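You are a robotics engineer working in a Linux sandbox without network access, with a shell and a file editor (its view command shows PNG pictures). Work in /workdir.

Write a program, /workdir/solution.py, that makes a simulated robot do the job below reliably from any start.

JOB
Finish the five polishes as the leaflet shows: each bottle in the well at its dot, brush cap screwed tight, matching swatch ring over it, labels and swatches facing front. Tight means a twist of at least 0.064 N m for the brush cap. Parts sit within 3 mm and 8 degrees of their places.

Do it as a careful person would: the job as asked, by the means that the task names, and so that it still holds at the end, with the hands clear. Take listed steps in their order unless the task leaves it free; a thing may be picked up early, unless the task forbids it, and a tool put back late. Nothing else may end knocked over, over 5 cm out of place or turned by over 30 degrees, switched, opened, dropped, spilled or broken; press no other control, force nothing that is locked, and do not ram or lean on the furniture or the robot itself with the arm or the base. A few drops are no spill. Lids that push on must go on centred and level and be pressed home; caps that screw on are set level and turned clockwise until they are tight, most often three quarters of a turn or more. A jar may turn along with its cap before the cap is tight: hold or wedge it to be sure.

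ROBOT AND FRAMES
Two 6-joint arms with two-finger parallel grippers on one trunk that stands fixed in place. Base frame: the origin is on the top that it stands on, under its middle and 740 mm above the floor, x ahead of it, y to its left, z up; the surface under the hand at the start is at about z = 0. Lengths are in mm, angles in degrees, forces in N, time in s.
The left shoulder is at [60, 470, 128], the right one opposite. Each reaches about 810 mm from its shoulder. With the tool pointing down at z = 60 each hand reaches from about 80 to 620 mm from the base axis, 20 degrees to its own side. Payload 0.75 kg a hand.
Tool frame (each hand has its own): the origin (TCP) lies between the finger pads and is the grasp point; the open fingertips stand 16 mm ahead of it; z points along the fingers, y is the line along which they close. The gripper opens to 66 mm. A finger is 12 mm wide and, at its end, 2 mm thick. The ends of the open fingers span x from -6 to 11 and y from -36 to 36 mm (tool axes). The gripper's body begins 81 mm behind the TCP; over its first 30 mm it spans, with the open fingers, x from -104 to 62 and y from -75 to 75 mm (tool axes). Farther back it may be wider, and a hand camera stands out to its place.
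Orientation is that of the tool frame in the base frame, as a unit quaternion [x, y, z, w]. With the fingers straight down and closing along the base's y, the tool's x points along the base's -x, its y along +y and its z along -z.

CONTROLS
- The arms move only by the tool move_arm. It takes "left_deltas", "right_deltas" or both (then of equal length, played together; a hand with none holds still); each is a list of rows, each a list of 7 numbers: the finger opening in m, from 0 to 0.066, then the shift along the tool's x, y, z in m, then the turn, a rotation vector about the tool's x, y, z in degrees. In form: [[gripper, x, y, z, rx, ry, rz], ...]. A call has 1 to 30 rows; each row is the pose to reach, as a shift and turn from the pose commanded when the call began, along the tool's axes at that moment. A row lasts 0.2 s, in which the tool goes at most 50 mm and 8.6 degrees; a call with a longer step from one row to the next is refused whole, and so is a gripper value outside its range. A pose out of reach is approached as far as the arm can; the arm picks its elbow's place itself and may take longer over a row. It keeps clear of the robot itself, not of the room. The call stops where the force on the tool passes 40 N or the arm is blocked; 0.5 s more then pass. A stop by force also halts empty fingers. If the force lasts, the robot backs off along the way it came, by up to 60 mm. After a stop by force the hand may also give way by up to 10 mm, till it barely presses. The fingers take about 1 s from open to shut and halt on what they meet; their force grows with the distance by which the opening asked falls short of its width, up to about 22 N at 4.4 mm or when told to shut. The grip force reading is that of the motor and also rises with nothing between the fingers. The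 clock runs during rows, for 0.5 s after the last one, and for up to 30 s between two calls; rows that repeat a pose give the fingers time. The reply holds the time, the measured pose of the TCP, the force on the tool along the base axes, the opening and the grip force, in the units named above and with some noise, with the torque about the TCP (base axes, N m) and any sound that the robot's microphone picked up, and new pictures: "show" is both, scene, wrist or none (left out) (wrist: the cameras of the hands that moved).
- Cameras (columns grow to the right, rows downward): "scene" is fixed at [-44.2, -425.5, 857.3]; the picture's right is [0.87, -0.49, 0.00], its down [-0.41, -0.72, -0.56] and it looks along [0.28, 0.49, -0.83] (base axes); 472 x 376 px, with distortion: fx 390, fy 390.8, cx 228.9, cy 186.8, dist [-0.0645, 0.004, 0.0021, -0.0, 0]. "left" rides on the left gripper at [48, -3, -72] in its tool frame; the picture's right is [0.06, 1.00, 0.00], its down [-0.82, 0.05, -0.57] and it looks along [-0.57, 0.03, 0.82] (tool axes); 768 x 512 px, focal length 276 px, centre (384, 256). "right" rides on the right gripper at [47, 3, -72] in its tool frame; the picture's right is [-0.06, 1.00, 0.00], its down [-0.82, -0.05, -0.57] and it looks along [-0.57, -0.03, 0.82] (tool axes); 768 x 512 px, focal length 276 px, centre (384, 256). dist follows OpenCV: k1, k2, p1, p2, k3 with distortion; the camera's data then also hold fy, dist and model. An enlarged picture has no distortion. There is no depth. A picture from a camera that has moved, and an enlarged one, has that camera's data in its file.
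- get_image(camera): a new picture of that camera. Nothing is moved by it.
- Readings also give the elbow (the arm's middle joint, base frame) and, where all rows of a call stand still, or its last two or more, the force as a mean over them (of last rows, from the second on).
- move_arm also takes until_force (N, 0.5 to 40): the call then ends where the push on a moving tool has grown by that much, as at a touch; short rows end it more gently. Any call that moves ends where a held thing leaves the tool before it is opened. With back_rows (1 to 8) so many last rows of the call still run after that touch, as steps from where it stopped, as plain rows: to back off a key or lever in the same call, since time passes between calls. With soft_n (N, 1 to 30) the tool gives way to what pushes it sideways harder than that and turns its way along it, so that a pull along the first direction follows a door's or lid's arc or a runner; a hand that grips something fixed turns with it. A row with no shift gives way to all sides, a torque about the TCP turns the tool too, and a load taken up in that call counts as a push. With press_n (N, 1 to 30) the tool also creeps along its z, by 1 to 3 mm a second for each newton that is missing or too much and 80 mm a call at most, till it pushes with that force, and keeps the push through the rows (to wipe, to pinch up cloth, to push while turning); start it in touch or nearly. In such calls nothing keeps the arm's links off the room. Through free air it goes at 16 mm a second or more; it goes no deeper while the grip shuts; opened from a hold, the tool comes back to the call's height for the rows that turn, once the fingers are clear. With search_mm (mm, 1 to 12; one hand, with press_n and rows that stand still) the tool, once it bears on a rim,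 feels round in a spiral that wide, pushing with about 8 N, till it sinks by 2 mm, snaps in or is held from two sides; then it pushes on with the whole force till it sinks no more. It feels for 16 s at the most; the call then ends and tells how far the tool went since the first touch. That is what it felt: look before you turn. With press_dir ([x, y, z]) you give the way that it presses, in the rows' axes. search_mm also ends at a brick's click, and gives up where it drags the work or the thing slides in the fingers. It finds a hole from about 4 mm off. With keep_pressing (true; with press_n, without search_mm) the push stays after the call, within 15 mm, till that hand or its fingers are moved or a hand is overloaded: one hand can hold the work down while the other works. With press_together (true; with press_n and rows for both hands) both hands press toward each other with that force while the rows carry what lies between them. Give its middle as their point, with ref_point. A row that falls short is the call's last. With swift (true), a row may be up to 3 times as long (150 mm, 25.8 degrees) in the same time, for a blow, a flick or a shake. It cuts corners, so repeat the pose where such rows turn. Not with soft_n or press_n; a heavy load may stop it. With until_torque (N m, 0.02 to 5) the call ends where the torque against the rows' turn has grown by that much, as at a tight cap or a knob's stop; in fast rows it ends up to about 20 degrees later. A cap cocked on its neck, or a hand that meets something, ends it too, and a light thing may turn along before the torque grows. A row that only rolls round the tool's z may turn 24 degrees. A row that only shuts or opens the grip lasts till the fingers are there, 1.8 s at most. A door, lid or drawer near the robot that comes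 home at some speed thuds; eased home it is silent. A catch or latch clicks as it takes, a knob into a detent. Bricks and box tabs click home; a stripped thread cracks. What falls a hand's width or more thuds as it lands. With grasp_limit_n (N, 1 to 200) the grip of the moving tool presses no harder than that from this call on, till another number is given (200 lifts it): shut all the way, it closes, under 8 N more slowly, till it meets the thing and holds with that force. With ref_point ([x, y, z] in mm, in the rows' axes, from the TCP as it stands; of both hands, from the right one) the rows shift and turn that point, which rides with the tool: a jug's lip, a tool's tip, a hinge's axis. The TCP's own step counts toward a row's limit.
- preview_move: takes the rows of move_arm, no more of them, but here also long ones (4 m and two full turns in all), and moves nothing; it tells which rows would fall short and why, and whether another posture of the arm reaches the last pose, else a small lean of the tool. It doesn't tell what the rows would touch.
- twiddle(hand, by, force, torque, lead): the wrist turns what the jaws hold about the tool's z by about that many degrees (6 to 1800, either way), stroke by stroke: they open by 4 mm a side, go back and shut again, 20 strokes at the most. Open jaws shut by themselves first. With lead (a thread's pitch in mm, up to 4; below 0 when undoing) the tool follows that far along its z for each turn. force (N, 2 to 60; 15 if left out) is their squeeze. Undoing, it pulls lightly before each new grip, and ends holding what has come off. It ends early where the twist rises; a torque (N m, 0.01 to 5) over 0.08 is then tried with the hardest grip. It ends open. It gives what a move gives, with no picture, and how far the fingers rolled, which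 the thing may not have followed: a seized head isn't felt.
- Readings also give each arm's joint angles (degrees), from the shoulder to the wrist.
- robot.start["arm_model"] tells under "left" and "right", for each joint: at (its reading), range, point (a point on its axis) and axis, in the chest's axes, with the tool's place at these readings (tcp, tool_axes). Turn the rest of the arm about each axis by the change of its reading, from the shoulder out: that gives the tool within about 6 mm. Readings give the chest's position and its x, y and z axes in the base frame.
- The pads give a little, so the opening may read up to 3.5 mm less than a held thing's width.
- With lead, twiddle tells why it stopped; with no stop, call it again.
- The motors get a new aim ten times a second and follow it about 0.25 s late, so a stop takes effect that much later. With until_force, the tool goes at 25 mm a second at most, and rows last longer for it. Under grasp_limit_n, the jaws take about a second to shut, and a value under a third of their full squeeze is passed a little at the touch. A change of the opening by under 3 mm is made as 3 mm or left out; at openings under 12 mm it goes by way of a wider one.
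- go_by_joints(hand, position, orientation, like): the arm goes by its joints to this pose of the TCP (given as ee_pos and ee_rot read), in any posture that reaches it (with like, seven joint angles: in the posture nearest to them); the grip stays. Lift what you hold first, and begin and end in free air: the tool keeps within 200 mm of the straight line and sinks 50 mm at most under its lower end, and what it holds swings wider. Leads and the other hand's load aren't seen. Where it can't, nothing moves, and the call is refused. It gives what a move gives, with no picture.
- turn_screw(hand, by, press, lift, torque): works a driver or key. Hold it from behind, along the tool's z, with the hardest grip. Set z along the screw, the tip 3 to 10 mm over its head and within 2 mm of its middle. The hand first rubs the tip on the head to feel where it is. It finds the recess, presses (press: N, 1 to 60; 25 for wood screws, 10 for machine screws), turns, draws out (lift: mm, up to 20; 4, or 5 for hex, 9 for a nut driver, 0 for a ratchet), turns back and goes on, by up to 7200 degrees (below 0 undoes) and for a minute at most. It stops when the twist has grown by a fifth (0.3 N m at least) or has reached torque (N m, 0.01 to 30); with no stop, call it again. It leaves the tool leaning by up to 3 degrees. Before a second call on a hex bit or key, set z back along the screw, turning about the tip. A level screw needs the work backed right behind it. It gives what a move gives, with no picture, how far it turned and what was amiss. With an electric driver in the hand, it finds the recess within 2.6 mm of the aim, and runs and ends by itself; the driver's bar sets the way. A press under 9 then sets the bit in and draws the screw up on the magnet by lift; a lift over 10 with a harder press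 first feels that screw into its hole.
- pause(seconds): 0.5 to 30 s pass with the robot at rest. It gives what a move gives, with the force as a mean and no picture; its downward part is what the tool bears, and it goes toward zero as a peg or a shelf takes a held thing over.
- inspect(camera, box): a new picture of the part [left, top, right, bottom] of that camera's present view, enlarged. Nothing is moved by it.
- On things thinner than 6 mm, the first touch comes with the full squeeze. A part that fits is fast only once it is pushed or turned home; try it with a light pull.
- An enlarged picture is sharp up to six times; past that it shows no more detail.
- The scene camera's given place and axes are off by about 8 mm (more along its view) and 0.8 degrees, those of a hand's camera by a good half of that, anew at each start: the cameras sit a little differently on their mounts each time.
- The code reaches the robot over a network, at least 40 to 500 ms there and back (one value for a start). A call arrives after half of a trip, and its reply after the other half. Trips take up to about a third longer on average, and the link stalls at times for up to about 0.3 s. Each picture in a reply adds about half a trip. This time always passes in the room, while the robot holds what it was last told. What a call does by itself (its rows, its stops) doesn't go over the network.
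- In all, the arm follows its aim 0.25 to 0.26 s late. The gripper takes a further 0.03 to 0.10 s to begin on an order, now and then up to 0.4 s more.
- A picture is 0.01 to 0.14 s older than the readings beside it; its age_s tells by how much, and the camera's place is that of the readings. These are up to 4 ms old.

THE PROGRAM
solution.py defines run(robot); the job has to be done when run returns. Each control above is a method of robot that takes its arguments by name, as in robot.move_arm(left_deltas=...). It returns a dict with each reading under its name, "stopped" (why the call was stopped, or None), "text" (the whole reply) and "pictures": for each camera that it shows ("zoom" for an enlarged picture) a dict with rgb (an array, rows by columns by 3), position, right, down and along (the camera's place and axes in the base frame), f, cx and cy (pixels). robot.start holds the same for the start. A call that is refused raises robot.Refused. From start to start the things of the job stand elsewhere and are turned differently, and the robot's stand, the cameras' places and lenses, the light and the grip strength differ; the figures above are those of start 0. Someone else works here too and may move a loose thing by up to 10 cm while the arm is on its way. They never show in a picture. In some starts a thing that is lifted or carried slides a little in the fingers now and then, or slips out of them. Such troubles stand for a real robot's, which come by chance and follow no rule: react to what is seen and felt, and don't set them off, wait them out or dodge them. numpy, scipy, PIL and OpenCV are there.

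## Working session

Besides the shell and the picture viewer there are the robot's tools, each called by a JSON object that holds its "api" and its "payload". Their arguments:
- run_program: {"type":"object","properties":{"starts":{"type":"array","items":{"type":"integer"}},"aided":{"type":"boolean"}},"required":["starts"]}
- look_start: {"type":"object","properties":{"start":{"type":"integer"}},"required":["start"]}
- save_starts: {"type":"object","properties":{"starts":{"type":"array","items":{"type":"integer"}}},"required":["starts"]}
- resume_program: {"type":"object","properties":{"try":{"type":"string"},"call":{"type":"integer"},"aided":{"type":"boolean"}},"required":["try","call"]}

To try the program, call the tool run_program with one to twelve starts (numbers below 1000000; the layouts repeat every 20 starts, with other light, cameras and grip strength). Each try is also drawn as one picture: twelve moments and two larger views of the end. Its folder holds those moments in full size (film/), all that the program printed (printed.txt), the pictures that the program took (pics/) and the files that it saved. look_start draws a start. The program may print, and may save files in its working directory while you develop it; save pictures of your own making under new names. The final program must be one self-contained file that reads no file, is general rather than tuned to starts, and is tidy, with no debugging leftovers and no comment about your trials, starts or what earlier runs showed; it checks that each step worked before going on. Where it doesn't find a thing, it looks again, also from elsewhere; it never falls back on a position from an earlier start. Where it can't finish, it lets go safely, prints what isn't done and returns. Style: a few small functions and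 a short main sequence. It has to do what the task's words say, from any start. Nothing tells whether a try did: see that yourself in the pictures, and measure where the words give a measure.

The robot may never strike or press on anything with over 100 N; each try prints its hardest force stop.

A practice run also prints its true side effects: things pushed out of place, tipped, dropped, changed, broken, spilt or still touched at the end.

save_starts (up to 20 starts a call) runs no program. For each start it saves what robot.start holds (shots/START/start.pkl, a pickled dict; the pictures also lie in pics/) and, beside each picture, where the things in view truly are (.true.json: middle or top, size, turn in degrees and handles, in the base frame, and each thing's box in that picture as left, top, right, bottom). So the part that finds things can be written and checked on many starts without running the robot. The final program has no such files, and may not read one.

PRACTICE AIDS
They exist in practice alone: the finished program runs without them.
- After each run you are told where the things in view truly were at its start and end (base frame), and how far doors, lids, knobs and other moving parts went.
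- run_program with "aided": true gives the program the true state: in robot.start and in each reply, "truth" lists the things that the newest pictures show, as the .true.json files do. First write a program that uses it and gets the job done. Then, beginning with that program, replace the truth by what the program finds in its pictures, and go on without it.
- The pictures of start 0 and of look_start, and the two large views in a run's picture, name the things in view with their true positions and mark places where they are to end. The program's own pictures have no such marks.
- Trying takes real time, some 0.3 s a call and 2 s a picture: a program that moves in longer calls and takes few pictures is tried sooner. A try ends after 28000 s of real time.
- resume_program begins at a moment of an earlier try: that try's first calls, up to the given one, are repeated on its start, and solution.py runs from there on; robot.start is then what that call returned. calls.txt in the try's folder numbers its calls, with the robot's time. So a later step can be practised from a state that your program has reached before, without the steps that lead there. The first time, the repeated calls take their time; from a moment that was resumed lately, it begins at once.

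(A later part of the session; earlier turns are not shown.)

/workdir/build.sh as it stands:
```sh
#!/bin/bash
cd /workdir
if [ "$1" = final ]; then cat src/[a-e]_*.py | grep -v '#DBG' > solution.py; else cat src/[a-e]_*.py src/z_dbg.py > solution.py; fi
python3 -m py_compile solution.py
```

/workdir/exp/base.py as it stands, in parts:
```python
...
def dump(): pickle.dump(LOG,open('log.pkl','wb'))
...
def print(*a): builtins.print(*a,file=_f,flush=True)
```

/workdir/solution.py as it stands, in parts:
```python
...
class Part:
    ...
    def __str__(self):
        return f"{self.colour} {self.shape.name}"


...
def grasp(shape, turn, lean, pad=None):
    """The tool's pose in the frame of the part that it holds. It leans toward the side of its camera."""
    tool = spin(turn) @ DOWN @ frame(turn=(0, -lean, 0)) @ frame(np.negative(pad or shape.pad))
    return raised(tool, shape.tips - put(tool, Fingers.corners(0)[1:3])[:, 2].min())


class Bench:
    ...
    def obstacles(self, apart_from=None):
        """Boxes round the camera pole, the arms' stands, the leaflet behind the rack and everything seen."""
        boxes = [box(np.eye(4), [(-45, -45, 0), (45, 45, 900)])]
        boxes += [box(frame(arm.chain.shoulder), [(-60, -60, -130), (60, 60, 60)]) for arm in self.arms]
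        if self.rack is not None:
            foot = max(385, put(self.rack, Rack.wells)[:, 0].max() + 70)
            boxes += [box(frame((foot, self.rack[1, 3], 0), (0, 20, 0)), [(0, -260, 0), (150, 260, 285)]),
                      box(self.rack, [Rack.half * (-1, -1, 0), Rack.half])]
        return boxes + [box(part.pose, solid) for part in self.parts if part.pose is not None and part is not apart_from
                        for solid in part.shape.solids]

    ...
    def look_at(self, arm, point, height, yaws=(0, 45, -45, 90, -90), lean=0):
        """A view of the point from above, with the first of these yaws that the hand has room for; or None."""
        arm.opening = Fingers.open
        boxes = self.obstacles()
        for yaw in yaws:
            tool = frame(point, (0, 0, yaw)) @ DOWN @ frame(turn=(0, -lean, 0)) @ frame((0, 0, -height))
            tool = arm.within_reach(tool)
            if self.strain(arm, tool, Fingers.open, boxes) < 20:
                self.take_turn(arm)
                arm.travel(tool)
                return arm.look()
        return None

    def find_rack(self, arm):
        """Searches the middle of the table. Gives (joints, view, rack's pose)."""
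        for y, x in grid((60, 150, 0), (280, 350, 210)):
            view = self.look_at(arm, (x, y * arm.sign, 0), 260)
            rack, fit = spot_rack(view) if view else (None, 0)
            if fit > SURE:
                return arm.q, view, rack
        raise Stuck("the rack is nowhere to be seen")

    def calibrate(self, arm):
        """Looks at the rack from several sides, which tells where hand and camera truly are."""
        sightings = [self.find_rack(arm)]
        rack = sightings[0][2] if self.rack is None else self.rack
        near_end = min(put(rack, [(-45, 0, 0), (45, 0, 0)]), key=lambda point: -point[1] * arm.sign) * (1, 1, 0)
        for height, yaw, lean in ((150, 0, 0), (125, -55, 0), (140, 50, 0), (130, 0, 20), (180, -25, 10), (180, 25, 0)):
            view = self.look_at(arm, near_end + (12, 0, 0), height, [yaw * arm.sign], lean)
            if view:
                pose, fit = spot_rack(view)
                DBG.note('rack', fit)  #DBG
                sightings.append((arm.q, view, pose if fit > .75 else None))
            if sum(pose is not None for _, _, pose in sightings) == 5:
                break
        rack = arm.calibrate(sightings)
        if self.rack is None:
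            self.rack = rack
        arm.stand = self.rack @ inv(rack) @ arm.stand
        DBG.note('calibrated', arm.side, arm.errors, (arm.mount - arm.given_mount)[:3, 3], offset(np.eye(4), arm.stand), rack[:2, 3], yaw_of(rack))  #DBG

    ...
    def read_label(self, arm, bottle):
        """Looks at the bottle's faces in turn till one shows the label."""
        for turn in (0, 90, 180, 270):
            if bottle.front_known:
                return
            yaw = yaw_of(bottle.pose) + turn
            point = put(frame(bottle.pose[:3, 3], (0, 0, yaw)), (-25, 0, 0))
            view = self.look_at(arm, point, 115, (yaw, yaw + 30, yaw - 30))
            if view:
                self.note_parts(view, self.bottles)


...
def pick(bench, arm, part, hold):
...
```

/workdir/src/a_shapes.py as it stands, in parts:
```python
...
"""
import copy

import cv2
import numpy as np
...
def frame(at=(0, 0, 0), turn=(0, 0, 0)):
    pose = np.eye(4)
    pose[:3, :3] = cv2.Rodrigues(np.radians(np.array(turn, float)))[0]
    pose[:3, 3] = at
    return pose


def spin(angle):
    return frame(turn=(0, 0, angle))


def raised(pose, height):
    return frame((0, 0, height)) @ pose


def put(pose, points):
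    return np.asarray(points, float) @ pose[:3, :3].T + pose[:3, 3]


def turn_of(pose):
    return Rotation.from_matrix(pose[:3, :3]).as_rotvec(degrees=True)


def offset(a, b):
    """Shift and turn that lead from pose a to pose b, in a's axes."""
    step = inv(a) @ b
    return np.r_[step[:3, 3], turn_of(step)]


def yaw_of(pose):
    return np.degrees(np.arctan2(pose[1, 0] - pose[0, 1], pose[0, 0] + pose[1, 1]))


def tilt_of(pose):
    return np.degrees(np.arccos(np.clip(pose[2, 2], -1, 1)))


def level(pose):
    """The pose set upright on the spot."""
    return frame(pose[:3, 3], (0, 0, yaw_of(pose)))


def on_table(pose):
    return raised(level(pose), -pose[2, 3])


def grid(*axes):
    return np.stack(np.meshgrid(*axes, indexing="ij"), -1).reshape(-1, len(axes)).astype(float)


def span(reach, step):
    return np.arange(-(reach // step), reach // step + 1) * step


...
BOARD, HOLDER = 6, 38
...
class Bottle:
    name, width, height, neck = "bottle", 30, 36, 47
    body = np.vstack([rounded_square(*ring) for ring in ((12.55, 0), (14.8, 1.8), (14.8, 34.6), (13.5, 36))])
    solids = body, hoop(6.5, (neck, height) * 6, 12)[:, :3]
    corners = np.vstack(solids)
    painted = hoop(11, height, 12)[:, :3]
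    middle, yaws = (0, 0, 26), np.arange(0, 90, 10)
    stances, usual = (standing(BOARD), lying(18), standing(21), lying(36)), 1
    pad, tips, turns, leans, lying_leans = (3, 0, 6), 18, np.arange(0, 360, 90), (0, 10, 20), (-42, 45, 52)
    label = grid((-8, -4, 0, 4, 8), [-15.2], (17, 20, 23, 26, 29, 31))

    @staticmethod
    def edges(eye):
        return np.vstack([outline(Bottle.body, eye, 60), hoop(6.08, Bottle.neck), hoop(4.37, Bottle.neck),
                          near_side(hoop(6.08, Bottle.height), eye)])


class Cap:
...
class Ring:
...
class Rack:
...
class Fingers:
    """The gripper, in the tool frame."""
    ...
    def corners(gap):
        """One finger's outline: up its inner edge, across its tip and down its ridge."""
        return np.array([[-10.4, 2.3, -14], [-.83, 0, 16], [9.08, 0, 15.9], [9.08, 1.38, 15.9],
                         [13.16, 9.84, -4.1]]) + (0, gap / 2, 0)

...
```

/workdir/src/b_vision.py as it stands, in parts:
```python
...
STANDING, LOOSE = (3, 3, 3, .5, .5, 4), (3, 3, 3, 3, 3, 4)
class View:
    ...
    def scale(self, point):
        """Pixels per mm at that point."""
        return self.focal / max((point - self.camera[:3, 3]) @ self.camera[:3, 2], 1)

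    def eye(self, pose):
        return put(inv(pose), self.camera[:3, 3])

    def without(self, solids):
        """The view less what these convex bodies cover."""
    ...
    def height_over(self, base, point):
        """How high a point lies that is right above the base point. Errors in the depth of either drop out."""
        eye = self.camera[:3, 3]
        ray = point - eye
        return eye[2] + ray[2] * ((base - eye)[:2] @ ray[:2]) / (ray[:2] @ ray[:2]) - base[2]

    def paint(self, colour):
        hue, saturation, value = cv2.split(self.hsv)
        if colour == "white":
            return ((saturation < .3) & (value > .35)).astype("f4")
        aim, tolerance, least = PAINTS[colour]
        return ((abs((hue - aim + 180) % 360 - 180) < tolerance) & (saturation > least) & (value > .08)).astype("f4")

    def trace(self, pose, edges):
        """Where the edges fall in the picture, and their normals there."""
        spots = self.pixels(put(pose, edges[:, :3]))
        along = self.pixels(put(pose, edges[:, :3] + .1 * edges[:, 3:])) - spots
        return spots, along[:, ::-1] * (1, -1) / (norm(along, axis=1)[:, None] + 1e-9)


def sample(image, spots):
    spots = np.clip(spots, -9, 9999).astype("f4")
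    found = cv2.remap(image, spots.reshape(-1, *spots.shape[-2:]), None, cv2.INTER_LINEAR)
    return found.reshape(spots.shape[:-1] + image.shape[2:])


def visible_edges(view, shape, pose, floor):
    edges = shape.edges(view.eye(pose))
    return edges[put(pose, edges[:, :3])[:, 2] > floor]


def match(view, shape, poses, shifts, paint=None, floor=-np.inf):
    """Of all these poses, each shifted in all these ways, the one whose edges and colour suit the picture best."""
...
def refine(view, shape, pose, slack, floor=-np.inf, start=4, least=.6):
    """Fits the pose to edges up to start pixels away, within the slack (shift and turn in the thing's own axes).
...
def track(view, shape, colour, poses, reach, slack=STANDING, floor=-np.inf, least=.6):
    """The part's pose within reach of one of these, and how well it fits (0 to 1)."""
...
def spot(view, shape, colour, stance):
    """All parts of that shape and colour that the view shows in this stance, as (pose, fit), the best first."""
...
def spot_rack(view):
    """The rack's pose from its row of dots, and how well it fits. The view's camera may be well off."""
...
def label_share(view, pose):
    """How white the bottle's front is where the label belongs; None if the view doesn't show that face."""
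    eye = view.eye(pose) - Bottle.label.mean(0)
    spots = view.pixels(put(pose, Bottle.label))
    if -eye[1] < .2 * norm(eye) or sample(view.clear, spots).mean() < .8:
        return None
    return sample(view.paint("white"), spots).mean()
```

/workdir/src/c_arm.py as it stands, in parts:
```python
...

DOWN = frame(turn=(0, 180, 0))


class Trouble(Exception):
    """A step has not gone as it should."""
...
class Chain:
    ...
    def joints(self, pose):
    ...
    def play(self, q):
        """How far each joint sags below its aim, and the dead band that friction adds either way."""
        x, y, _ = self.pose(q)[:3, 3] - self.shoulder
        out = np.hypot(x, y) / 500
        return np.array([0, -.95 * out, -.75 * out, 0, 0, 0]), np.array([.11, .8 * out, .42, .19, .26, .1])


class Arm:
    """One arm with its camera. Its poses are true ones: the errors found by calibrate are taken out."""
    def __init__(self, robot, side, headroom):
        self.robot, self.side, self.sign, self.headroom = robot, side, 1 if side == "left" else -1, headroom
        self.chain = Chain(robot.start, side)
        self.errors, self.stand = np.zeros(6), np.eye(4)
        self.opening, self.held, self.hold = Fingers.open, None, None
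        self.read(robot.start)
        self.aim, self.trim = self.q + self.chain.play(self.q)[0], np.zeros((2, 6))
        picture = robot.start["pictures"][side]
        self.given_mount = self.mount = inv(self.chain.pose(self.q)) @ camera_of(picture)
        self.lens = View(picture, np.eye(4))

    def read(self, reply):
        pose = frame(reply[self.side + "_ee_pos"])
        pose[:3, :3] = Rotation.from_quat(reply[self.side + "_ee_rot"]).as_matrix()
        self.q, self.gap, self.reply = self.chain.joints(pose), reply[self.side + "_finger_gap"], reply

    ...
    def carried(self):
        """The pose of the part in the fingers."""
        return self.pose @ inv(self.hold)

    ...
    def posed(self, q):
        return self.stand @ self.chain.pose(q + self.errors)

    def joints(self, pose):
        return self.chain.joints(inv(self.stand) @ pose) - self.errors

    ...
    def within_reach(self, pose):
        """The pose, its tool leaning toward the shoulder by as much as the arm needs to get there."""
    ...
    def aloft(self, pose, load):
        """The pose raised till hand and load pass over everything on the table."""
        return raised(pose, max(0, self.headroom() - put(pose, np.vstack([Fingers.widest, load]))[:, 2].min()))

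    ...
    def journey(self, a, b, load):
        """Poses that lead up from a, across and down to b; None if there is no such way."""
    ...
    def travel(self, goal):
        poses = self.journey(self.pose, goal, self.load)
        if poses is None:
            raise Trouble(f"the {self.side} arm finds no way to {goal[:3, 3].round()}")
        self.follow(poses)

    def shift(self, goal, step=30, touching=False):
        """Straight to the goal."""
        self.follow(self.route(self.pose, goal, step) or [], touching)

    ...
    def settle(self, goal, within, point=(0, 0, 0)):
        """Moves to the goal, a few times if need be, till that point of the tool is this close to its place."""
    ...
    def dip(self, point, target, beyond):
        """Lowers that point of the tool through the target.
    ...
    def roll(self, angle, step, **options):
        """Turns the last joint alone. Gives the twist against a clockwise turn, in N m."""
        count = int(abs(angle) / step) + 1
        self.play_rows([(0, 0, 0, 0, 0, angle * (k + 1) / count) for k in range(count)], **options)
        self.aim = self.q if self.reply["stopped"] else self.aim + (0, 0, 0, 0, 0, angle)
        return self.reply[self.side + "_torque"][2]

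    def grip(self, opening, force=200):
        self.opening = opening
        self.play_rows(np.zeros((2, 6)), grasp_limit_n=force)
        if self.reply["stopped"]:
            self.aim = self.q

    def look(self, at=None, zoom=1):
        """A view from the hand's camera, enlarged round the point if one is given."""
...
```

```bash
cd /workdir && python3 - <<'E'
s=open('src/c_arm.py').read()
s=s.replace('''        self.aim, self.trim = self.q + self.chain.play(self.q)[0], np.zeros((2, 6))
''','''        aim = self.chain.pose(self.q + self.chain.play(self.q)[0])
        self.aim = self.chain.joints(frame(aim[:3, 3], 5 * np.round(turn_of(aim @ DOWN) / 5)) @ DOWN)
        self.trim = np.zeros((2, 6))
''').replace("np.vstack([Fingers.widest, load])","np.vstack([WIDE_OPEN, load])").replace('''DOWN = frame(turn=(0, 180, 0))
''','''DOWN = frame(turn=(0, 180, 0))
WIDE_OPEN = Fingers.bulk(Fingers.open)
''')
open('src/c_arm.py','w').write(s)
s=open('src/a_shapes.py').read()
s=s.replace('''    @staticmethod
    def bulk(gap):''','''    @staticmethod
    @cache
    def bulk(gap):''').replace("import copy\n","import copy\nfrom functools import cache\n")
open('src/a_shapes.py','w').write(s)
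E
cat > src/d_bench.py <<'E'


# ---------------------------------------------------------------- the bench and what stands on it

SURE = .6


class Part:
    """A bottle, cap or ring. Its pose is None while it is still to be found."""

    def __init__(self, shape, colour, near):
        self.shape, self.colour, self.pose, self.near = shape, colour, None, near
        self.stances, self.front_known = shape.stances[:shape.usual], shape is not Bottle

    def __str__(self):
        return f"{self.colour} {self.shape.name}"

    @property
    def middle(self):
        return put(self.pose, (0, 0, self.shape.height / 2))

    @property
    def lies(self):
        return tilt_of(self.pose) > 45

    @property
    def opening(self):
        return self.shape.width + (8 if self.lies else 12)

    def lose(self, near):
        self.pose, self.near = None, near[:2]
        self.stances, self.front_known = self.shape.stances, self.shape is not Bottle

    def holds(self):
        shape = self.shape
        if not self.lies:
            return [grasp(shape, turn, lean, shape.pad) for lean in shape.leans for turn in shape.turns]
        turns = np.arange(0, 360, 7.5) if shape is Cap else shape.turns
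        holds = [grasp(shape, turn, lean, (3, 0, 10)) for lean in shape.lying_leans for turn in turns]
        return [hold for hold in holds if tilt_of(self.pose @ hold @ DOWN) < 52]

    def tool(self, hold):
        """Where the tool goes to take the part. Beside a lying part the lower finger just touches the ground;
        if the hand is rolled to keep off a wall, the upper finger passes close by the part."""
        tool = self.pose @ hold
        if not self.lies:
            return tool
        tool = frame(tool[:3, 1] * (1, 1, 0) * -10 * tool[2, 1]) @ tool
        sunk = self.middle[2] - self.shape.width / 2 - put(tool, Fingers.bulk(self.opening))[:, 2].min()
        return tool @ frame((0, 0, max(sunk, 0) / tool[2, 2]))


class Polish:
    def __init__(self, index, colour):
        self.index, self.colour, self.fault = index, colour, None
        self.bottle, self.cap, self.ring = Part(Bottle, colour, (280, 310)), None, Part(Ring, colour, (280, -280))


def box(pose, corners):
    low, high = np.min(corners, axis=0), np.max(corners, axis=0)
    return inv(pose @ frame((low + high) / 2)), (high - low) / 2


def grasp(shape, turn, lean, pad):
    """The tool's pose in the frame of the part that it holds. It leans toward the side of its camera."""
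    tool = spin(turn) @ DOWN @ frame(turn=(0, -lean, 0)) @ frame(np.negative(pad))
    return raised(tool, shape.tips - put(tool, Fingers.corners(0)[1:3])[:, 2].min())


def strain(arm, tool, opening, boxes, load):
    """What speaks against the hand's going there: tight joints, little room and a lean. Infinite if it can't."""
    leeway = arm.leeway(tool)
    leeway = leeway if leeway < 0 else min(leeway, arm.leeway(arm.aloft(tool, load)))
    if leeway < 0:
        return np.inf
    bulk = Fingers.bulk(opening)
    points = put(tool, bulk)
    room = (abs(points @ boxes[0][:, :3, :3].transpose(0, 2, 1) + boxes[0][:, None, :3, 3]) - boxes[1]).max(2).min()
    room = min(room, points[bulk[:, 2] < -40, 2].min() - BOARD)
    return np.inf if room < -3 else max(0, 14 - leeway) + 3 * max(0, 7 - room) + .2 * tilt_of(tool @ DOWN)


def easiest_end(arm, shape, start, hold, goals, boxes):
    """Of the goals, given as (pose, cost), the one that is easiest to take a held part to, as (cost, pose)."""
    load = put(inv(hold), shape.corners)
    ends = [(cost + strain(arm, goal @ hold, shape.width + 8, boxes, load)
             + abs(arm.joints(goal @ hold)[5] - arm.joints(start)[5]) / 90, goal) for goal, cost in goals]
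    for cost, goal in sorted(ends, key=lambda end: end[0])[:3]:
        if cost < np.inf and arm.journey(start, goal @ hold, load) is not None:
            return cost, goal
    return np.inf, None


class Bench:
    """What is known of the table, and the ways to look at it."""

    def __init__(self, robot):
        self.rack = self.holder = None
        self.left, self.right = self.arms = Arm(robot, "left", self.headroom), Arm(robot, "right", self.headroom)
        self.polishes = [Polish(index, colour) for index, colour in enumerate(Rack.colours)]
        self.bottles = [polish.bottle for polish in self.polishes]
        self.rings = [polish.ring for polish in self.polishes]
        self.caps = [Part(Cap, "gold", (280, -280)) for _ in self.polishes]
        self.parts = self.bottles + self.caps + self.rings

    def well(self, polish, height=0):
        return self.rack @ frame(Rack.wells[polish.index] + (0, 0, height))

    def resting(self):
        return [part for part in self.parts if part.pose is not None and part not in (self.left.held, self.right.held)]

    def headroom(self):
        tops = [part.pose[2, 3] + part.shape.height for part in self.resting() if part.shape is Cap]
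        return max([60, *tops]) + 13

    def obstacles(self, apart_from=None):
        """Boxes round the camera pole, the arms' stands, the leaflet behind the rack and everything seen."""
        boxes = [box(np.eye(4), [(-45, -45, 0), (45, 45, 900)])] + ([self.holder] if self.holder else [])
        boxes += [box(frame(arm.chain.shoulder), [(-60, -60, -130), (60, 60, 60)]) for arm in self.arms]
        if self.rack is not None:
            foot = max(385, put(self.rack, Rack.wells)[:, 0].max() + 70)
            boxes += [box(frame((foot, self.rack[1, 3], 0), (0, 20, 0)), [(0, -260, 0), (150, 260, 285)]),
                      box(self.rack, [Rack.half * (-1, -1, 0), Rack.half])]
        boxes += [box(part.pose, solid) for part in self.resting() if part is not apart_from for solid in part.shape.solids]
        return np.array([into for into, _ in boxes]), np.array([[half] for _, half in boxes])

    def plan(self, part, goals):
        """The easiest grasp that takes the part to one of the goals, as (cost, arm, hold)."""
        boxes, best = self.obstacles(part), (np.inf, None, None)
        picks = [(strain(arm, part.tool(hold), part.opening, boxes, put(inv(hold), part.shape.corners)), arm, hold)
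                 for arm in self.arms for hold in part.holds()]
        for cost, arm, hold in sorted(picks, key=lambda pick: pick[0]):
            if cost + .2 * tilt_of(hold @ DOWN) + 1 < best[0]:
                cost += easiest_end(arm, part.shape, part.tool(hold), hold, goals, boxes)[0]
                best = (cost, arm, hold) if cost < best[0] else best
        return best

    def stopovers(self, part, goals):
        """Free places on the table from which the part can be taken on to the goals, as (pose, cost)."""
        intos, halves = self.obstacles(part)
        there, places = copy.copy(part), []
        for x, y, yaw in grid((130, 185), (0, -70, 70, -150, 150), (0, 90, 180, 270)):
            there.pose = frame((x, y, 0), (0, 0, yaw))
            if (abs(intos @ (x, y, 10, 1))[:, :3] - halves[:, 0]).max(1).min() > 38:
                places.append((there.pose, min(self.plan(there, goals)[0], 200) + abs(y) / 15))
        return places

    def park(self, arm):
        rest = frame((250, 400 * arm.sign, 210)) @ DOWN
        if norm((arm.pose - rest)[:3, 3]) > 30:
            arm.travel(rest)

    def go(self, arm, tool):
        """Takes the arm there, once the other one is out of its way."""
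        other = self.right if arm is self.left else self.left
        if other.pose[1, 3] * other.sign < 290 or norm((other.pose - tool)[:2, 3]) < 280:
            self.park(other)
        arm.travel(arm.within_reach(tool))

    def look_at(self, arm, point, height, yaws=(0, 45, -45, 90, -90), lean=0):
        """A view of the point from above, with the first of these yaws that the hand has room for; or None."""
        arm.opening = arm.opening if arm.held else Fingers.open
        for yaw in yaws:
            tool = frame(point, (0, 0, yaw)) @ DOWN @ frame(turn=(0, -lean, 0)) @ frame((0, 0, -height))
            tool = arm.within_reach(arm.aloft(tool, arm.load))
            if strain(arm, tool, Fingers.open, self.obstacles(), arm.load) < 25:
                self.go(arm, tool)
                return arm.look()
        return None

    def unhidden(self, view, part=None):
        """The view less the known parts, or less those that are nearer than this part."""
        def distance(other):
            return norm(put(other.pose, (0, 0, other.shape.height)) - view.camera[:3, 3])

        others = [other for other in self.parts if other.pose is not None and other is not part
                  and (part is None or distance(other) < distance(part))]
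        return view.without(put(other.pose, solid) for other in others for solid in other.shape.solids
                            if view.scale(other.middle) < view.focal / 30)

    def see(self, view, part, reach=5, poses=()):
        """Updates the part's pose from the view. Tells whether it is still about where it was."""
        in_rack = (abs(put(inv(self.rack), part.pose[:3, 3])) < Rack.half + 40).all() and not part.lies
        pose, fit = track(self.unhidden(view, part), part.shape, part.colour, [part.pose, *poses], reach,
                          LOOSE if in_rack else STANDING, Rack.half[2] + 1 if in_rack else -np.inf, .3)
        DBG.note('see', part, fit, offset(part.pose, pose))  #DBG
        part.pose = pose if fit > .45 else part.pose
        return fit > .45

    def see_label(self, view, bottle):
        """Turns the bottle's pose so that its front is the face that shows the label, if one does."""
        for turn in () if bottle.lies else (0, 90, 180, 270):
            if label_share(self.unhidden(view, bottle), bottle.pose @ spin(turn)) > .55:
                bottle.pose, bottle.front_known = bottle.pose @ spin(turn), True
                return

    def see_rack(self, view):
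        """Updates the rack's pose from the view. Tells whether it is still about where it was."""
        view = self.unhidden(view)
        pose = match(view, Rack, [self.rack @ spin(a) for a in span(2, 1)], grid(span(7, .7), span(7, .7), [0]))
        pose, fit = refine(view, Rack, pose, (3, 3, 2, .5, .5, 2), least=.2)
        DBG.fit(view, Rack, pose, fit, -9)  #DBG
        DBG.note('see rack', fit, offset(self.rack, pose))  #DBG
        self.rack = pose if fit > .5 else self.rack
        return fit > .5

    def search_rack(self, arm):
        """Looks over the middle of the table. Gives (joints, view, rack's pose)."""
        for y, x in grid((60, 150, 0), (280, 350, 210)):
            view = self.look_at(arm, (x, y * arm.sign, 0), 260)
            rack, fit = spot_rack(self.unhidden(view)) if view else (None, 0)
            if fit > SURE:
                return arm.q, view, rack
        raise Trouble("the rack is nowhere to be seen")

    def find_rack_again(self, arm):
        """Searches for the rack, and moves with it the parts that it holds."""
        rack = on_table(self.search_rack(arm)[2])
        for part in self.resting():
            if (abs(put(inv(self.rack), part.pose[:3, 3]))[:2] < Rack.half[:2]).all():
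                part.pose = rack @ inv(on_table(self.rack)) @ part.pose
        self.rack = rack

    def calibrate(self, arm):
        """Looks at the rack from several sides, which tells where hand and camera truly are."""
        sightings = [self.search_rack(arm)]
        rack = sightings[0][2]
        near_end = min(put(rack, [(-45, 0, 0), (45, 0, 0)]), key=lambda point: -point[1] * arm.sign) * (1, 1, 0)
        for height, yaw, lean in ((150, 0, 0), (125, -55, 0), (140, 50, 0), (130, 0, 20), (180, -25, 10), (180, 25, 0)):
            view = self.look_at(arm, near_end + (12, 0, 0), height, [yaw * arm.sign], lean)
            if view:
                pose, fit = spot_rack(view)
                sightings.append((arm.q, view, pose if fit > .75 else None))
            if sum(pose is not None for _, _, pose in sightings) == 5:
                break
        rack = arm.calibrate(sightings)
        if self.rack is None or norm(offset(self.rack, rack) / (25, 25, 25, 4, 4, 4)) > 1:
            self.rack = rack
        arm.stand = self.rack @ inv(rack) @ arm.stand
        DBG.note('calibrated', arm.side, len(sightings), arm.errors, (arm.mount - arm.given_mount)[:3, 3], offset(np.eye(4), arm.stand), rack[:2, 3], yaw_of(rack))  #DBG

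    def search(self, parts):
        """Looks over the table till these parts are found, beginning where they are most likely to be."""
        missing = [part for part in parts if part.pose is None]
        if not missing:
            return
        near = np.add(missing[0].near, (-20, 0))
        others = sorted(grid((160, 260, 360), span(420, 140)), key=lambda point: norm(point - near))
        for x, y in [near, *others]:
            view = self.look_at(self.left if y > 0 else self.right, (x, y, 0), 200)
            if view:
                self.note_parts(view, parts)
            if all(part.pose is not None for part in parts):
                break
        DBG.parts(parts)  #DBG

    def note_parts(self, view, parts):
        """Enters those of the missing parts that the view shows."""
        for turn, part in [(turn, part) for turn in range(4) for part in parts]:
            if part.pose is None and turn < len(part.stances):
                for pose, fit in spot(self.unhidden(view), part.shape, part.colour, part.stances[turn])[:1]:
                    DBG.note('spot', part, turn, fit, pose[:3, 3])  #DBG
                    part.pose = pose if fit > SURE else None
        for part in parts:
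            if part.pose is not None and not part.front_known and self.see(view, part, 4):
                self.see_label(view, part)

    def note_holder(self):
        """The block that the caps stand in runs along their row, and may go on for one more hole at either end."""
        row = sorted((cap.pose[:3, 3] * (1, 1, 0) for cap in self.caps if cap.pose is not None and not cap.lies),
                     key=lambda point: point[1])
        if len(row) > 1:
            x, y, _ = row[-1] - row[0]
            along = frame(row[0], (0, 0, np.degrees(np.arctan2(y, x))))
            self.holder = box(along, [(-66, -14.5, 0), (np.hypot(x, y) + 66, 14.5, HOLDER)])

    def read_label(self, bottle):
        """Looks at the bottle's faces in turn till one shows the label."""
        arm = self.left if bottle.pose[1, 3] > 0 else self.right
        for yaw in sorted(yaw_of(bottle.pose) % 90 + np.arange(-180, 180, 90), key=lambda yaw: -abs(yaw)):
            if bottle.front_known or bottle.lies:
                return
            point = put(frame(bottle.pose[:3, 3], (0, 0, yaw)), (-25, 0, 0))
            view = self.look_at(arm, point, 115, (yaw, yaw + 30, yaw - 30))
            if view:
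                self.note_parts(view, [other for other in self.bottles if other.pose is not None])
E
cat > src/e_job.py <<'E'


# ---------------------------------------------------------------- handling

def over(tool, height):
    """The tool's pose drawn up by this much in the plane between its fingers."""
    up = np.array([0, 0, 1]) - tool[2, 1] * tool[:3, 1]
    return frame(up / norm(up) * height) @ tool


def aside(tool, distance):
    """The tool's pose shifted toward its camera's side; less so the more it leans that way already."""
    side = tool[:3, 0] * (1, 1, 0)
    return frame(side / norm(side) * distance * max(0, 1 - tilt_of(tool @ DOWN) / 35)) @ tool


def holding(arm, part):
    return abs(arm.gap - part.shape.width + 1.2) < 2.5


def see_in_hand(arm, view):
    """Measures where the part now sits in the fingers."""
    part, expected = arm.held, arm.carried
    if not holding(arm, part):
        raise Trouble(f"the {part} has slipped out")
    whole = copy.copy(view)
    whole.clear = np.pad(np.ones(np.subtract(view.clear.shape, 6), "f4"), 3)
    pad = arm.pose @ frame(part.shape.pad)
    poses = [pad @ frame(turn=(0, pitch, 0)) @ inv(pad) @ expected for pitch in span(18, 3)]
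    shifts = grid(span(7, .7), [0], span(9.1, .7)) @ pad[:3, :3].T
    pose = match(whole, part.shape, poses, shifts, view.paint(part.colour))
    pose, fit = refine(whole, part.shape, pose, (2, 2, 2, 2, 2, 2))
    DBG.fit(view, part.shape, pose, fit, -99)  #DBG
    DBG.note('in hand', part, fit, offset(expected, pose))  #DBG
    if fit > .45:
        arm.hold = inv(pose) @ arm.pose
    part.pose = arm.carried


def grab(bench, arm, part, hold):
    """Closes the fingers on the part, after a last look at it from just above."""
    arm.opening = Fingers.open
    bench.go(arm, over(part.tool(hold), 44))
    view = arm.look(part.middle, 2)
    if not bench.see(view, part, 8, [part.pose @ spin(turn) for turn in (-6, 6) if part.shape is not Cap]):
        part.lose(part.middle)
        raise Trouble(f"the {part} is no longer where it was")
    tool = part.tool(hold)
    arm.grip(part.opening)
    arm.settle(over(tool, 14), 1.5)
    arm.shift(tool, 4, touching=part.lies)
    if not part.lies:
        arm.settle(tool, 1)
    arm.grip(0)
    DBG.note('gap', arm.gap, offset(tool, arm.pose))  #DBG
    if not holding(arm, part):
        raise Trouble(f"the fingers have missed the {part}")
    arm.held, arm.hold = part, hold
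    if part.lies:
        arm.hold = hold @ frame(offset(part.pose @ hold, arm.pose)[:3] * (1, 0, 1))


def hover(bench, arm, goal, height, zoom=2):
    """Carries the part to a little over the goal, and gives a view of both."""
    bench.go(arm, aside(raised(goal @ arm.hold, height), -20 * (arm.held.shape is Ring)))
    view = arm.look(put(goal, (0, 0, height)), zoom)
    see_in_hand(arm, view)
    return view


def lower(arm, goal, entry, end=0, point=(0, 0, 0)):
    """Lowers the part to this end height over the goal. At the entry height that point of it has to slip in."""
    tool, point = goal @ arm.hold, put(inv(arm.hold), point)
    arm.shift(raised(tool, entry + 4), 6)
    arm.settle(raised(tool, entry + 4), 1, point)
    for height in [entry - 8] * (entry - 8 > end + 4) + [end]:
        arm.shift(raised(tool, height), 3, touching=True)
        left = put(arm.pose, point) - put(raised(tool, height), point)
        DBG.note('lowered', height, left, arm.reply[arm.side + '_force'])  #DBG
        if left[2] > 5:
            raise Trouble(f"the {arm.held} does not go in")


def release(arm):
    """Lets go, draws back and gives a view of the part."""
    part, arm.held.pose = arm.held, arm.carried
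    arm.grip(part.shape.width + 10)
    arm.held = None
    return step_back(arm, part)


def step_back(arm, part):
    above = arm.within_reach(raised(arm.pose, 44))
    arm.shift(above, 8)
    arm.opening = Fingers.open
    arm.shift(arm.within_reach(aside(arm.aloft(above, arm.load), 30)), 8)
    return arm.look(part.middle, 2)


def set_down(bench, arm, places):
    """Stands the part on the table, at the easiest of these places."""
    part = arm.held
    place = easiest_end(arm, part.shape, arm.pose, arm.hold, places, bench.obstacles())[1]
    if place is None:
        raise Trouble(f"there is no place to put the {part} down")
    hover(bench, arm, place, 15, 1.5)
    lower(arm, place, 0, -3)
    view = release(arm)
    if not bench.see(view, part):
        part.lose(place[:3, 3])


def fetch(bench, part, goal):
    """Gets the part into a hand that can take it to the goal, by way of the table if need be.

    Gives the arm and the goal, which for a cap is turned to suit the hand.
    """
    goals = [(goal @ spin(turn), 0) for turn in (Cap.turns if part.shape is Cap else [0])]
    for _ in range(4):
        arm, places = next((arm for arm in bench.arms if arm.held is part), None), []
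        if arm is None:
            bench.search([part])
            if part.pose is None:
                raise Trouble(f"the {part} is nowhere to be seen")
            bench.read_label(part)
            cost, arm, hold = bench.plan(part, goals if part.front_known else [])
            if cost > 60 and part.shape is not Cap:
                places = bench.stopovers(part, goals)
                cost, arm, hold = min((cost, arm, hold), bench.plan(part, places), key=lambda way: way[0])
            if arm is None:
                raise Trouble(f"neither hand can take the {part}")
            DBG.note('PLAN', part, len(places), cost, arm.side, 'lean', tilt_of(hold @ DOWN), arm.joints(part.tool(hold)))  #DBG
            grab(bench, arm, part, hold)
            arm.shift(arm.within_reach(over(arm.pose, 35)), 6)
        cost, end = easiest_end(arm, part.shape, arm.pose, arm.hold, goals, bench.obstacles())
        if end is not None and part.front_known:
            DBG.note('END', cost, arm.joints(end @ arm.hold))  #DBG
            return arm, end
        if part.shape is Cap:
            break
        set_down(bench, arm, places or bench.stopovers(part, goals))
    raise Trouble(f"the {part} can't be brought to its place")


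def recover(bench):
    """Draws the hands up from whatever they touch, and notes what they have dropped."""
    for arm in bench.arms:
        if arm.held and not holding(arm, arm.held):
            arm.held.lose(arm.pose[:3, 3])
            arm.held = None
        if not arm.held and arm.gap < 40:
            arm.grip(arm.gap + 10)
        arm.shift(arm.within_reach(arm.aloft(arm.pose, arm.load)), 8)


def leave(bench, arm):
    """Lays down what the hand still holds, and parks it."""
    if arm.held:
        part = arm.held
        places = bench.stopovers(part, [])
        if part.shape is Cap:
            places = [(raised(place, Cap.brush), cost) for place, cost in places]
        set_down(bench, arm, places)
    bench.park(arm)


# ---------------------------------------------------------------- the leaflet's steps

DITHER = [(0, 0), (0, 0), (0, 0), (.7, 0), (-.7, 0), (0, 0), (1.4, 0), (-1.4, 0)]


def require(bench, arm, seen):
    """A place in the rack that isn't seen where it was has moved with the rack."""
    if not seen:
        bench.find_rack_again(arm)
        raise Trouble("the rack is not as it was")


def stand_bottle(bench, polish):
    bottle, depth = polish.bottle, Rack.half[2] - Rack.floor
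    arm, goal = fetch(bench, bottle, level(bench.well(polish)))
    require(bench, arm, bench.see_rack(hover(bench, arm, goal, depth + 14, 1.3)))
    lower(arm, level(bench.well(polish)), depth, -2)
    view = release(arm)
    if not bench.see(view, bottle):
        bottle.lose(bottle.middle)
        raise Trouble("the bottle is not in its well")
    bench.see_label(view, bottle)
    bench.see_rack(view)
    DBG.note('BOTTLE', offset(bench.well(polish), bottle.pose))  #DBG
    if (abs(offset(bench.well(polish), bottle.pose)) > (3.5, 3.5, 3.5, 4, 4, 7)).any():
        raise Trouble("the bottle does not sit right in its well")


def rim_height(bench, view, polish):
    """How high the cap's rim is over the bottle's base; None unless the view shows the cap on the bottle."""
    if not (bench.see(view, polish.cap, 8) and bench.see(view, polish.bottle)):
        return None
    shoulder, rim = put(polish.bottle.pose, (0, 0, Bottle.height)), polish.cap.pose[:3, 3]
    DBG.note('RIM', Bottle.height + view.height_over(shoulder, rim), rim - shoulder, tilt_of(polish.cap.pose), tilt_of(polish.bottle.pose))  #DBG
    return Bottle.height + view.height_over(shoulder, rim) if norm((rim - shoulder)[:2]) < 5 else None


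def peck(bench, arm, bottle):
    """Sets the cap lightly on the neck, again and again, till it slips over it. Its brush is in the bottle."""
    felt = np.inf
    for count, dither in enumerate(DITHER):
        view = arm.look(arm.carried[:3, 3], 3)
        see_in_hand(arm, view)
        rim = put(inv(arm.hold), (0, 0, 0))
        hanging = frame(put(arm.carried, (0, 0, 4 - Bottle.neck)), (0, 0, yaw_of(bottle.pose)))
        if not bench.see(view, bottle, 4, [hanging]):
            raise Trouble("the bottle is out of sight")
        neck = put(bottle.pose, (0, 0, Bottle.neck))
        DBG.note('hovering', arm.carried[:3, 3] - neck, 'felt', felt - neck[2])  #DBG
        if arm.carried[2, 3] < neck[2] - 2:
            return
        if norm((arm.carried[:3, 3] - neck)[:2]) > 5:
            raise Trouble("the brush has missed the bottle")
        ray = (neck - view.camera[:3, 3]) / norm(neck - view.camera[:3, 3])
        if abs(felt - neck[2]) < 2.5:
            neck = neck + ray * (felt - neck[2]) * ray[2] / (ray[2] ** 2 + .1)
        target = put(frame(neck, (0, 0, np.degrees(np.arctan2(ray[1], ray[0])))), (*dither, 0))
        tool = frame(target, (0, 0, yaw_of(arm.carried))) @ arm.hold
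        DBG.pecks += 1  #DBG
        if DBG.pecks % 2:  #DBG
            arm.shift(raised(tool, 4), 2.5)  #DBG
            arm.shift(raised(tool, -6), 2.5, touching=True)  #DBG
        else:  #DBG
            arm.shift(raised(tool, 4), 2.5)
            arm.dip(rim, target, 6)
        DBG.contact(bench, arm, bottle, target, ray)  #DBG
        if arm.carried[2, 3] < target[2] - 2.5:
            return
        felt = min(felt, arm.carried[2, 3])
        arm.shift(raised(tool, arm.carried[2, 3] - target[2] + 9), 3)


def seat_cap(bench, polish):
    bottle = polish.bottle
    if polish.cap is None:
        taken = [other.cap for other in bench.polishes]
        polish.cap = min((cap for cap in bench.caps if cap not in taken),
                         key=lambda cap: (2, 0) if cap.pose is None else (cap.lies, -cap.pose[1, 3]))
    cap, neck = polish.cap, level(bottle.pose @ frame((0, 0, Bottle.neck)))
    if cap in bench.resting() and norm(offset(neck, cap.pose)[:3]) < 8:
        _, arm, hold = bench.plan(cap, [(cap.pose, 0)])
        if arm is None:
            raise Trouble("neither hand can take the cap")
        grab(bench, arm, cap, hold)
        arm.shift(raised(arm.pose, 8), 3)
    else:
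        arm, neck = fetch(bench, cap, neck)
        require(bench, arm, bench.see(hover(bench, arm, neck, Cap.brush + 9, 2.5), bottle))
        neck[:3, 3] = put(bottle.pose, (0, 0, Bottle.neck))
        lower(arm, neck, Cap.brush, 10, (0, 0, -Cap.brush))
    peck(bench, arm, bottle)
    seat = frame(put(bench.well(polish), (0, 0, Bottle.neck - 8)) - arm.carried[:3, 3])
    arm.shift(raised(arm.pose, min(seat[2, 3], 0)), 2.5, touching=True)
    bottle.pose[2, 3] = bench.well(polish)[2, 3]
    height = rim_height(bench, release(arm), polish)
    if height is None:
        cap.lose(cap.middle)
    if height is None or height > Bottle.neck - 2.5:
        raise Trouble("the cap has not slipped over the neck")


def tighten(arm, tool):
    """Turns the cap clockwise, stroke by stroke, till it twists back at the fingers. Tells whether it does."""
    for _ in range(6):
        arm.settle(tool, 1)
        arm.grip(0, force=16)
        twist = arm.roll(280, 10, until_torque=.09)
        if arm.reply["stopped"]:
            twists = [arm.roll(9, 3) for _ in range(3)]
            DBG.note('  stopped', arm.reply['stopped'], twist, np.array(twists), arm.q[5])  #DBG
            twist = max(twists)
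        DBG.note('stroke', twist, arm.q[5], arm.gap, offset(tool, arm.pose)[:3])  #DBG
        arm.grip(Cap.width + 9)
        if twist > .16:
            return True
        arm.roll(arm.joints(tool)[5] - arm.q[5], 20)
    return False


def screw_cap(bench, polish):
    cap = polish.cap
    arm = min(bench.arms, key=lambda arm: norm(arm.chain.shoulder - cap.middle))

    def wound_back():
        axis = frame((*polish.bottle.pose[:2, 3] / 2 + cap.middle[:2] / 2, cap.pose[2, 3]))
        tool = arm.within_reach(axis @ grasp(Cap, 0, 0, (0, 0, 6)))
        return arm.posed(np.r_[arm.joints(tool)[:5], -150])

    arm.opening = Fingers.open
    bench.go(arm, raised(wound_back(), 42))
    require(bench, arm, rim_height(bench, arm.look(cap.middle, 2.5), polish) is not None)
    arm.grip(Cap.width + 9)
    arm.shift(wound_back(), 5)
    tight = tighten(arm, wound_back())
    cap.pose[2, 3] = polish.bottle.pose[2, 3] + Bottle.height + 1
    height = rim_height(bench, step_back(arm, cap), polish)
    if not tight or height is None or height > Bottle.height + 3.5 or tilt_of(cap.pose) > 4:
        raise Trouble("the cap is not screwed down tight")


def ring_goal(bench, polish):
    """The ring's place on the bottle's shoulder. It is turned halfway with the bottle, which has play in its well."""
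    well = level(bench.well(polish, Bottle.height))
    return well @ spin(np.clip(yaw_of(inv(well) @ polish.bottle.pose), -4, 4) / 2)


def ring_sits(bench, view, polish):
    ring, cap = polish.ring, polish.cap
    if not (bench.see(view, cap) and bench.see(view, ring)):
        return False
    top = put(cap.pose, (0, 0, Cap.height))
    below = view.height_over(put(ring.pose, (0, 0, Ring.height)), top)
    DBG.note('RING', below, offset(ring_goal(bench, polish), ring.pose), top - put(bench.well(polish), (0, 0, 71)))  #DBG
    return (abs(below - (Cap.height + 1 - Ring.height)) < 3
            and (abs(offset(ring_goal(bench, polish), ring.pose)) < (4.5, 4.5, 5, 6, 6, 5)).all())


def hang_ring(bench, polish):
    ring, cap = polish.ring, polish.cap
    arm, goal = fetch(bench, ring, ring_goal(bench, polish))
    require(bench, arm, bench.see(hover(bench, arm, goal, Cap.height + 13), cap))
    goal[:3, 3] = put(cap.pose, (0, 0, Cap.height)) - (0, 0, Cap.height + 1)
    lower(arm, goal, Cap.height + 1, -1)
    view = release(arm)
    if not ring_sits(bench, view, polish):
        if not bench.see(view, ring, 8):
            ring.lose(ring.middle)
        raise Trouble("the ring does not sit right")


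def work_through(bench, step, polishes):
    """Does the step for each polish that is in order so far, trying again where it goes wrong."""
    for polish in [polish for polish in polishes if polish.fault is None]:
        for _ in range(6):
            try:
                if polish.fault:
                    recover(bench)
                DBG.note('=====', step.__name__, polish.colour)  #DBG
                step(bench, polish)
                polish.fault = None
                break
            except (Trouble, bench.left.robot.Refused) as trouble:
                polish.fault = str(trouble)
                DBG.note('TROUBLE', trouble)  #DBG
        if polish.fault:
            clear_hands(bench)


def clear_hands(bench):
    for arm in bench.arms:
        for _ in range(3):
            try:
                recover(bench)
                leave(bench, arm)
                break
            except (Trouble, arm.robot.Refused) as trouble:
                print(f"The {arm.side} hand is not clear yet: {trouble}")


def run(robot):
    bench = Bench(robot)
    DBG.bench = bench  #DBG
    try:
        bench.calibrate(bench.right)
        bench.calibrate(bench.left)
        from_left = sorted(bench.polishes, key=lambda polish: -bench.well(polish)[1, 3])
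        bench.search(bench.bottles)
        work_through(bench, stand_bottle, from_left[::-1])
        bench.search(bench.caps + bench.rings)
        bench.note_holder()
        work_through(bench, seat_cap, from_left)
        work_through(bench, screw_cap, from_left[::-1])
        work_through(bench, hang_ring, from_left)
    except (Trouble, robot.Refused) as trouble:
        print(f"The job is not done: {trouble}")
    clear_hands(bench)
    for polish in bench.polishes:
        if polish.fault:
            print(f"The {polish.colour} polish is not done: {polish.fault}")
E
python3 - <<'E'
s=open('/workdir/src/b_vision.py').read()
s=s.replace('''"""How white the bottle's front is where the label belongs; None if the view doesn't show that face."""''','''"""How white the bottle's front is where the label belongs; 0 if the view doesn't show that face."""''').replace('''sample(view.clear, spots).mean() < .8:
        return None''','''sample(view.clear, spots).mean() < .8:
        return 0''')
open('/workdir/src/b_vision.py','w').write(s)
E
cat > src/z_dbg.py <<'E'


import pickle, time, traceback
np.set_printoptions(precision=2, suppress=True, linewidth=200)
class DBG:
    f = open('log.txt', 'w'); views = []; moves = []; last = None; im = None; bench = None; t = 0; calls = 0; pecks = 0; sounds = []
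    def note(*a):
        print('%4.0f c%d v%d' % (DBG.t, DBG.calls, len(DBG.views) - 1), *[('%.2f' % x if isinstance(x, (float, np.floating)) else x) for x in a], file=DBG.f, flush=True)
    def parts(ps):
        for p in ps: DBG.note(' ', p, None if p.pose is None else (p.pose[:3, 3].round(), round(yaw_of(p.pose)), round(tilt_of(p.pose)), p.front_known))
    def move(arm, before, aim, aims, q, touching):
        DBG.moves.append(dict(side=arm.side, before=before, aim=aim, aims=np.array(aims[-2:]), n=len(aims), goal=q, q=arm.q, touching=touching, t=DBG.t, stopped=arm.reply['stopped'], load=arm.held is not None, F=arm.reply[arm.side + '_force'], trim=arm.trim.copy()))
        if arm.reply['stopped']: DBG.note('STOPPED', arm.side, arm.reply['stopped'])
    def flush():
        if DBG.last is not None: cv2.imwrite('v%03d.jpg' % (len(DBG.views) - 1), DBG.im, [cv2.IMWRITE_JPEG_QUALITY, 85])
    def view(arm, view, picture):
        DBG.flush(); DBG.last = view.rgb; DBG.im = view.rgb[..., ::-1].copy(); b = DBG.bench
        DBG.views.append(dict(side=arm.side, camera=view.camera, tool=arm.pose, gap=arm.gap, call=DBG.calls, q=arm.q, zoom=view.zoom, lens={k: picture[k] for k in ('f', 'cx', 'cy')}, hold=arm.hold,
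            held=arm.held and b.parts.index(arm.held), rack=b.rack, parts=[None if p.pose is None else p.pose.copy() for p in b.parts]))
    def fit(view, shape, pose, fit, floor):
        if view.rgb is not DBG.last or fit < .3: return
        uv = view.trace(pose, visible_edges(view, shape, pose, floor))[0]
        for u in uv[(sample(view.clear, uv) > .5)]: cv2.circle(DBG.im, tuple(int(a * 8) for a in u), 7, (0, 255, 0) if fit > .55 else (255, 128, 0), -1, cv2.LINE_AA, 3)
    def contact(bench, arm, bottle, target, ray):
        turn = spin(-np.degrees(np.arctan2(ray[1], ray[0]))); felt = arm.carried[:3, 3] - target
        view = arm.look(arm.carried[:3, 3], 3); hold, pose, cp = arm.hold, bottle.pose, arm.held.pose
        see_in_hand(arm, view); bench.see(view, bottle, 4)
        DBG.note('PECK', 'AB'[DBG.pecks % 2], 'in' if felt[2] < -2.5 else 'no', 'steep %.0f' % np.degrees(np.arccos(-ray[2])), 'felt', put(turn, felt), 'seen', put(turn, arm.carried[:3, 3] - put(bottle.pose, (0, 0, 47))), 'tilts', tilt_of(arm.carried), tilt_of(bottle.pose))
        arm.hold, bottle.pose, arm.held.pose = hold, pose, cp
class Counted:
    def __init__(s, r): s.r = r; s.start = r.start; s.Refused = r.Refused
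    def __getattr__(s, n):
        def call(**k):
            out = getattr(s.r, n)(**k); DBG.calls += 1; DBG.t = out.get('t', DBG.t)
            for l in out.get('text', '').split('\n'):
                if any(w in l for w in ('sound', 'heard', 'thud', 'crack', 'click', 'out of reach', 'short')): DBG.note('TEXT', l[:160])
            return out
        return call
_run = run
def run(robot):
    try: _run(Counted(robot))
    except Exception: DBG.note(traceback.format_exc()); print(traceback.format_exc()[-600:])
    DBG.flush(); DBG.note('FINISHED cpu', time.process_time()); pickle.dump(dict(views=DBG.views, moves=DBG.moves), open('log.pkl', 'wb'))
E
./build.sh && python3 --version && ls runs/018_start104/pics | head -5
```

```text
Python 3.13.15
317_right.json
317_right.png
328_zoom.json
328_zoom.png
329_right.json
```

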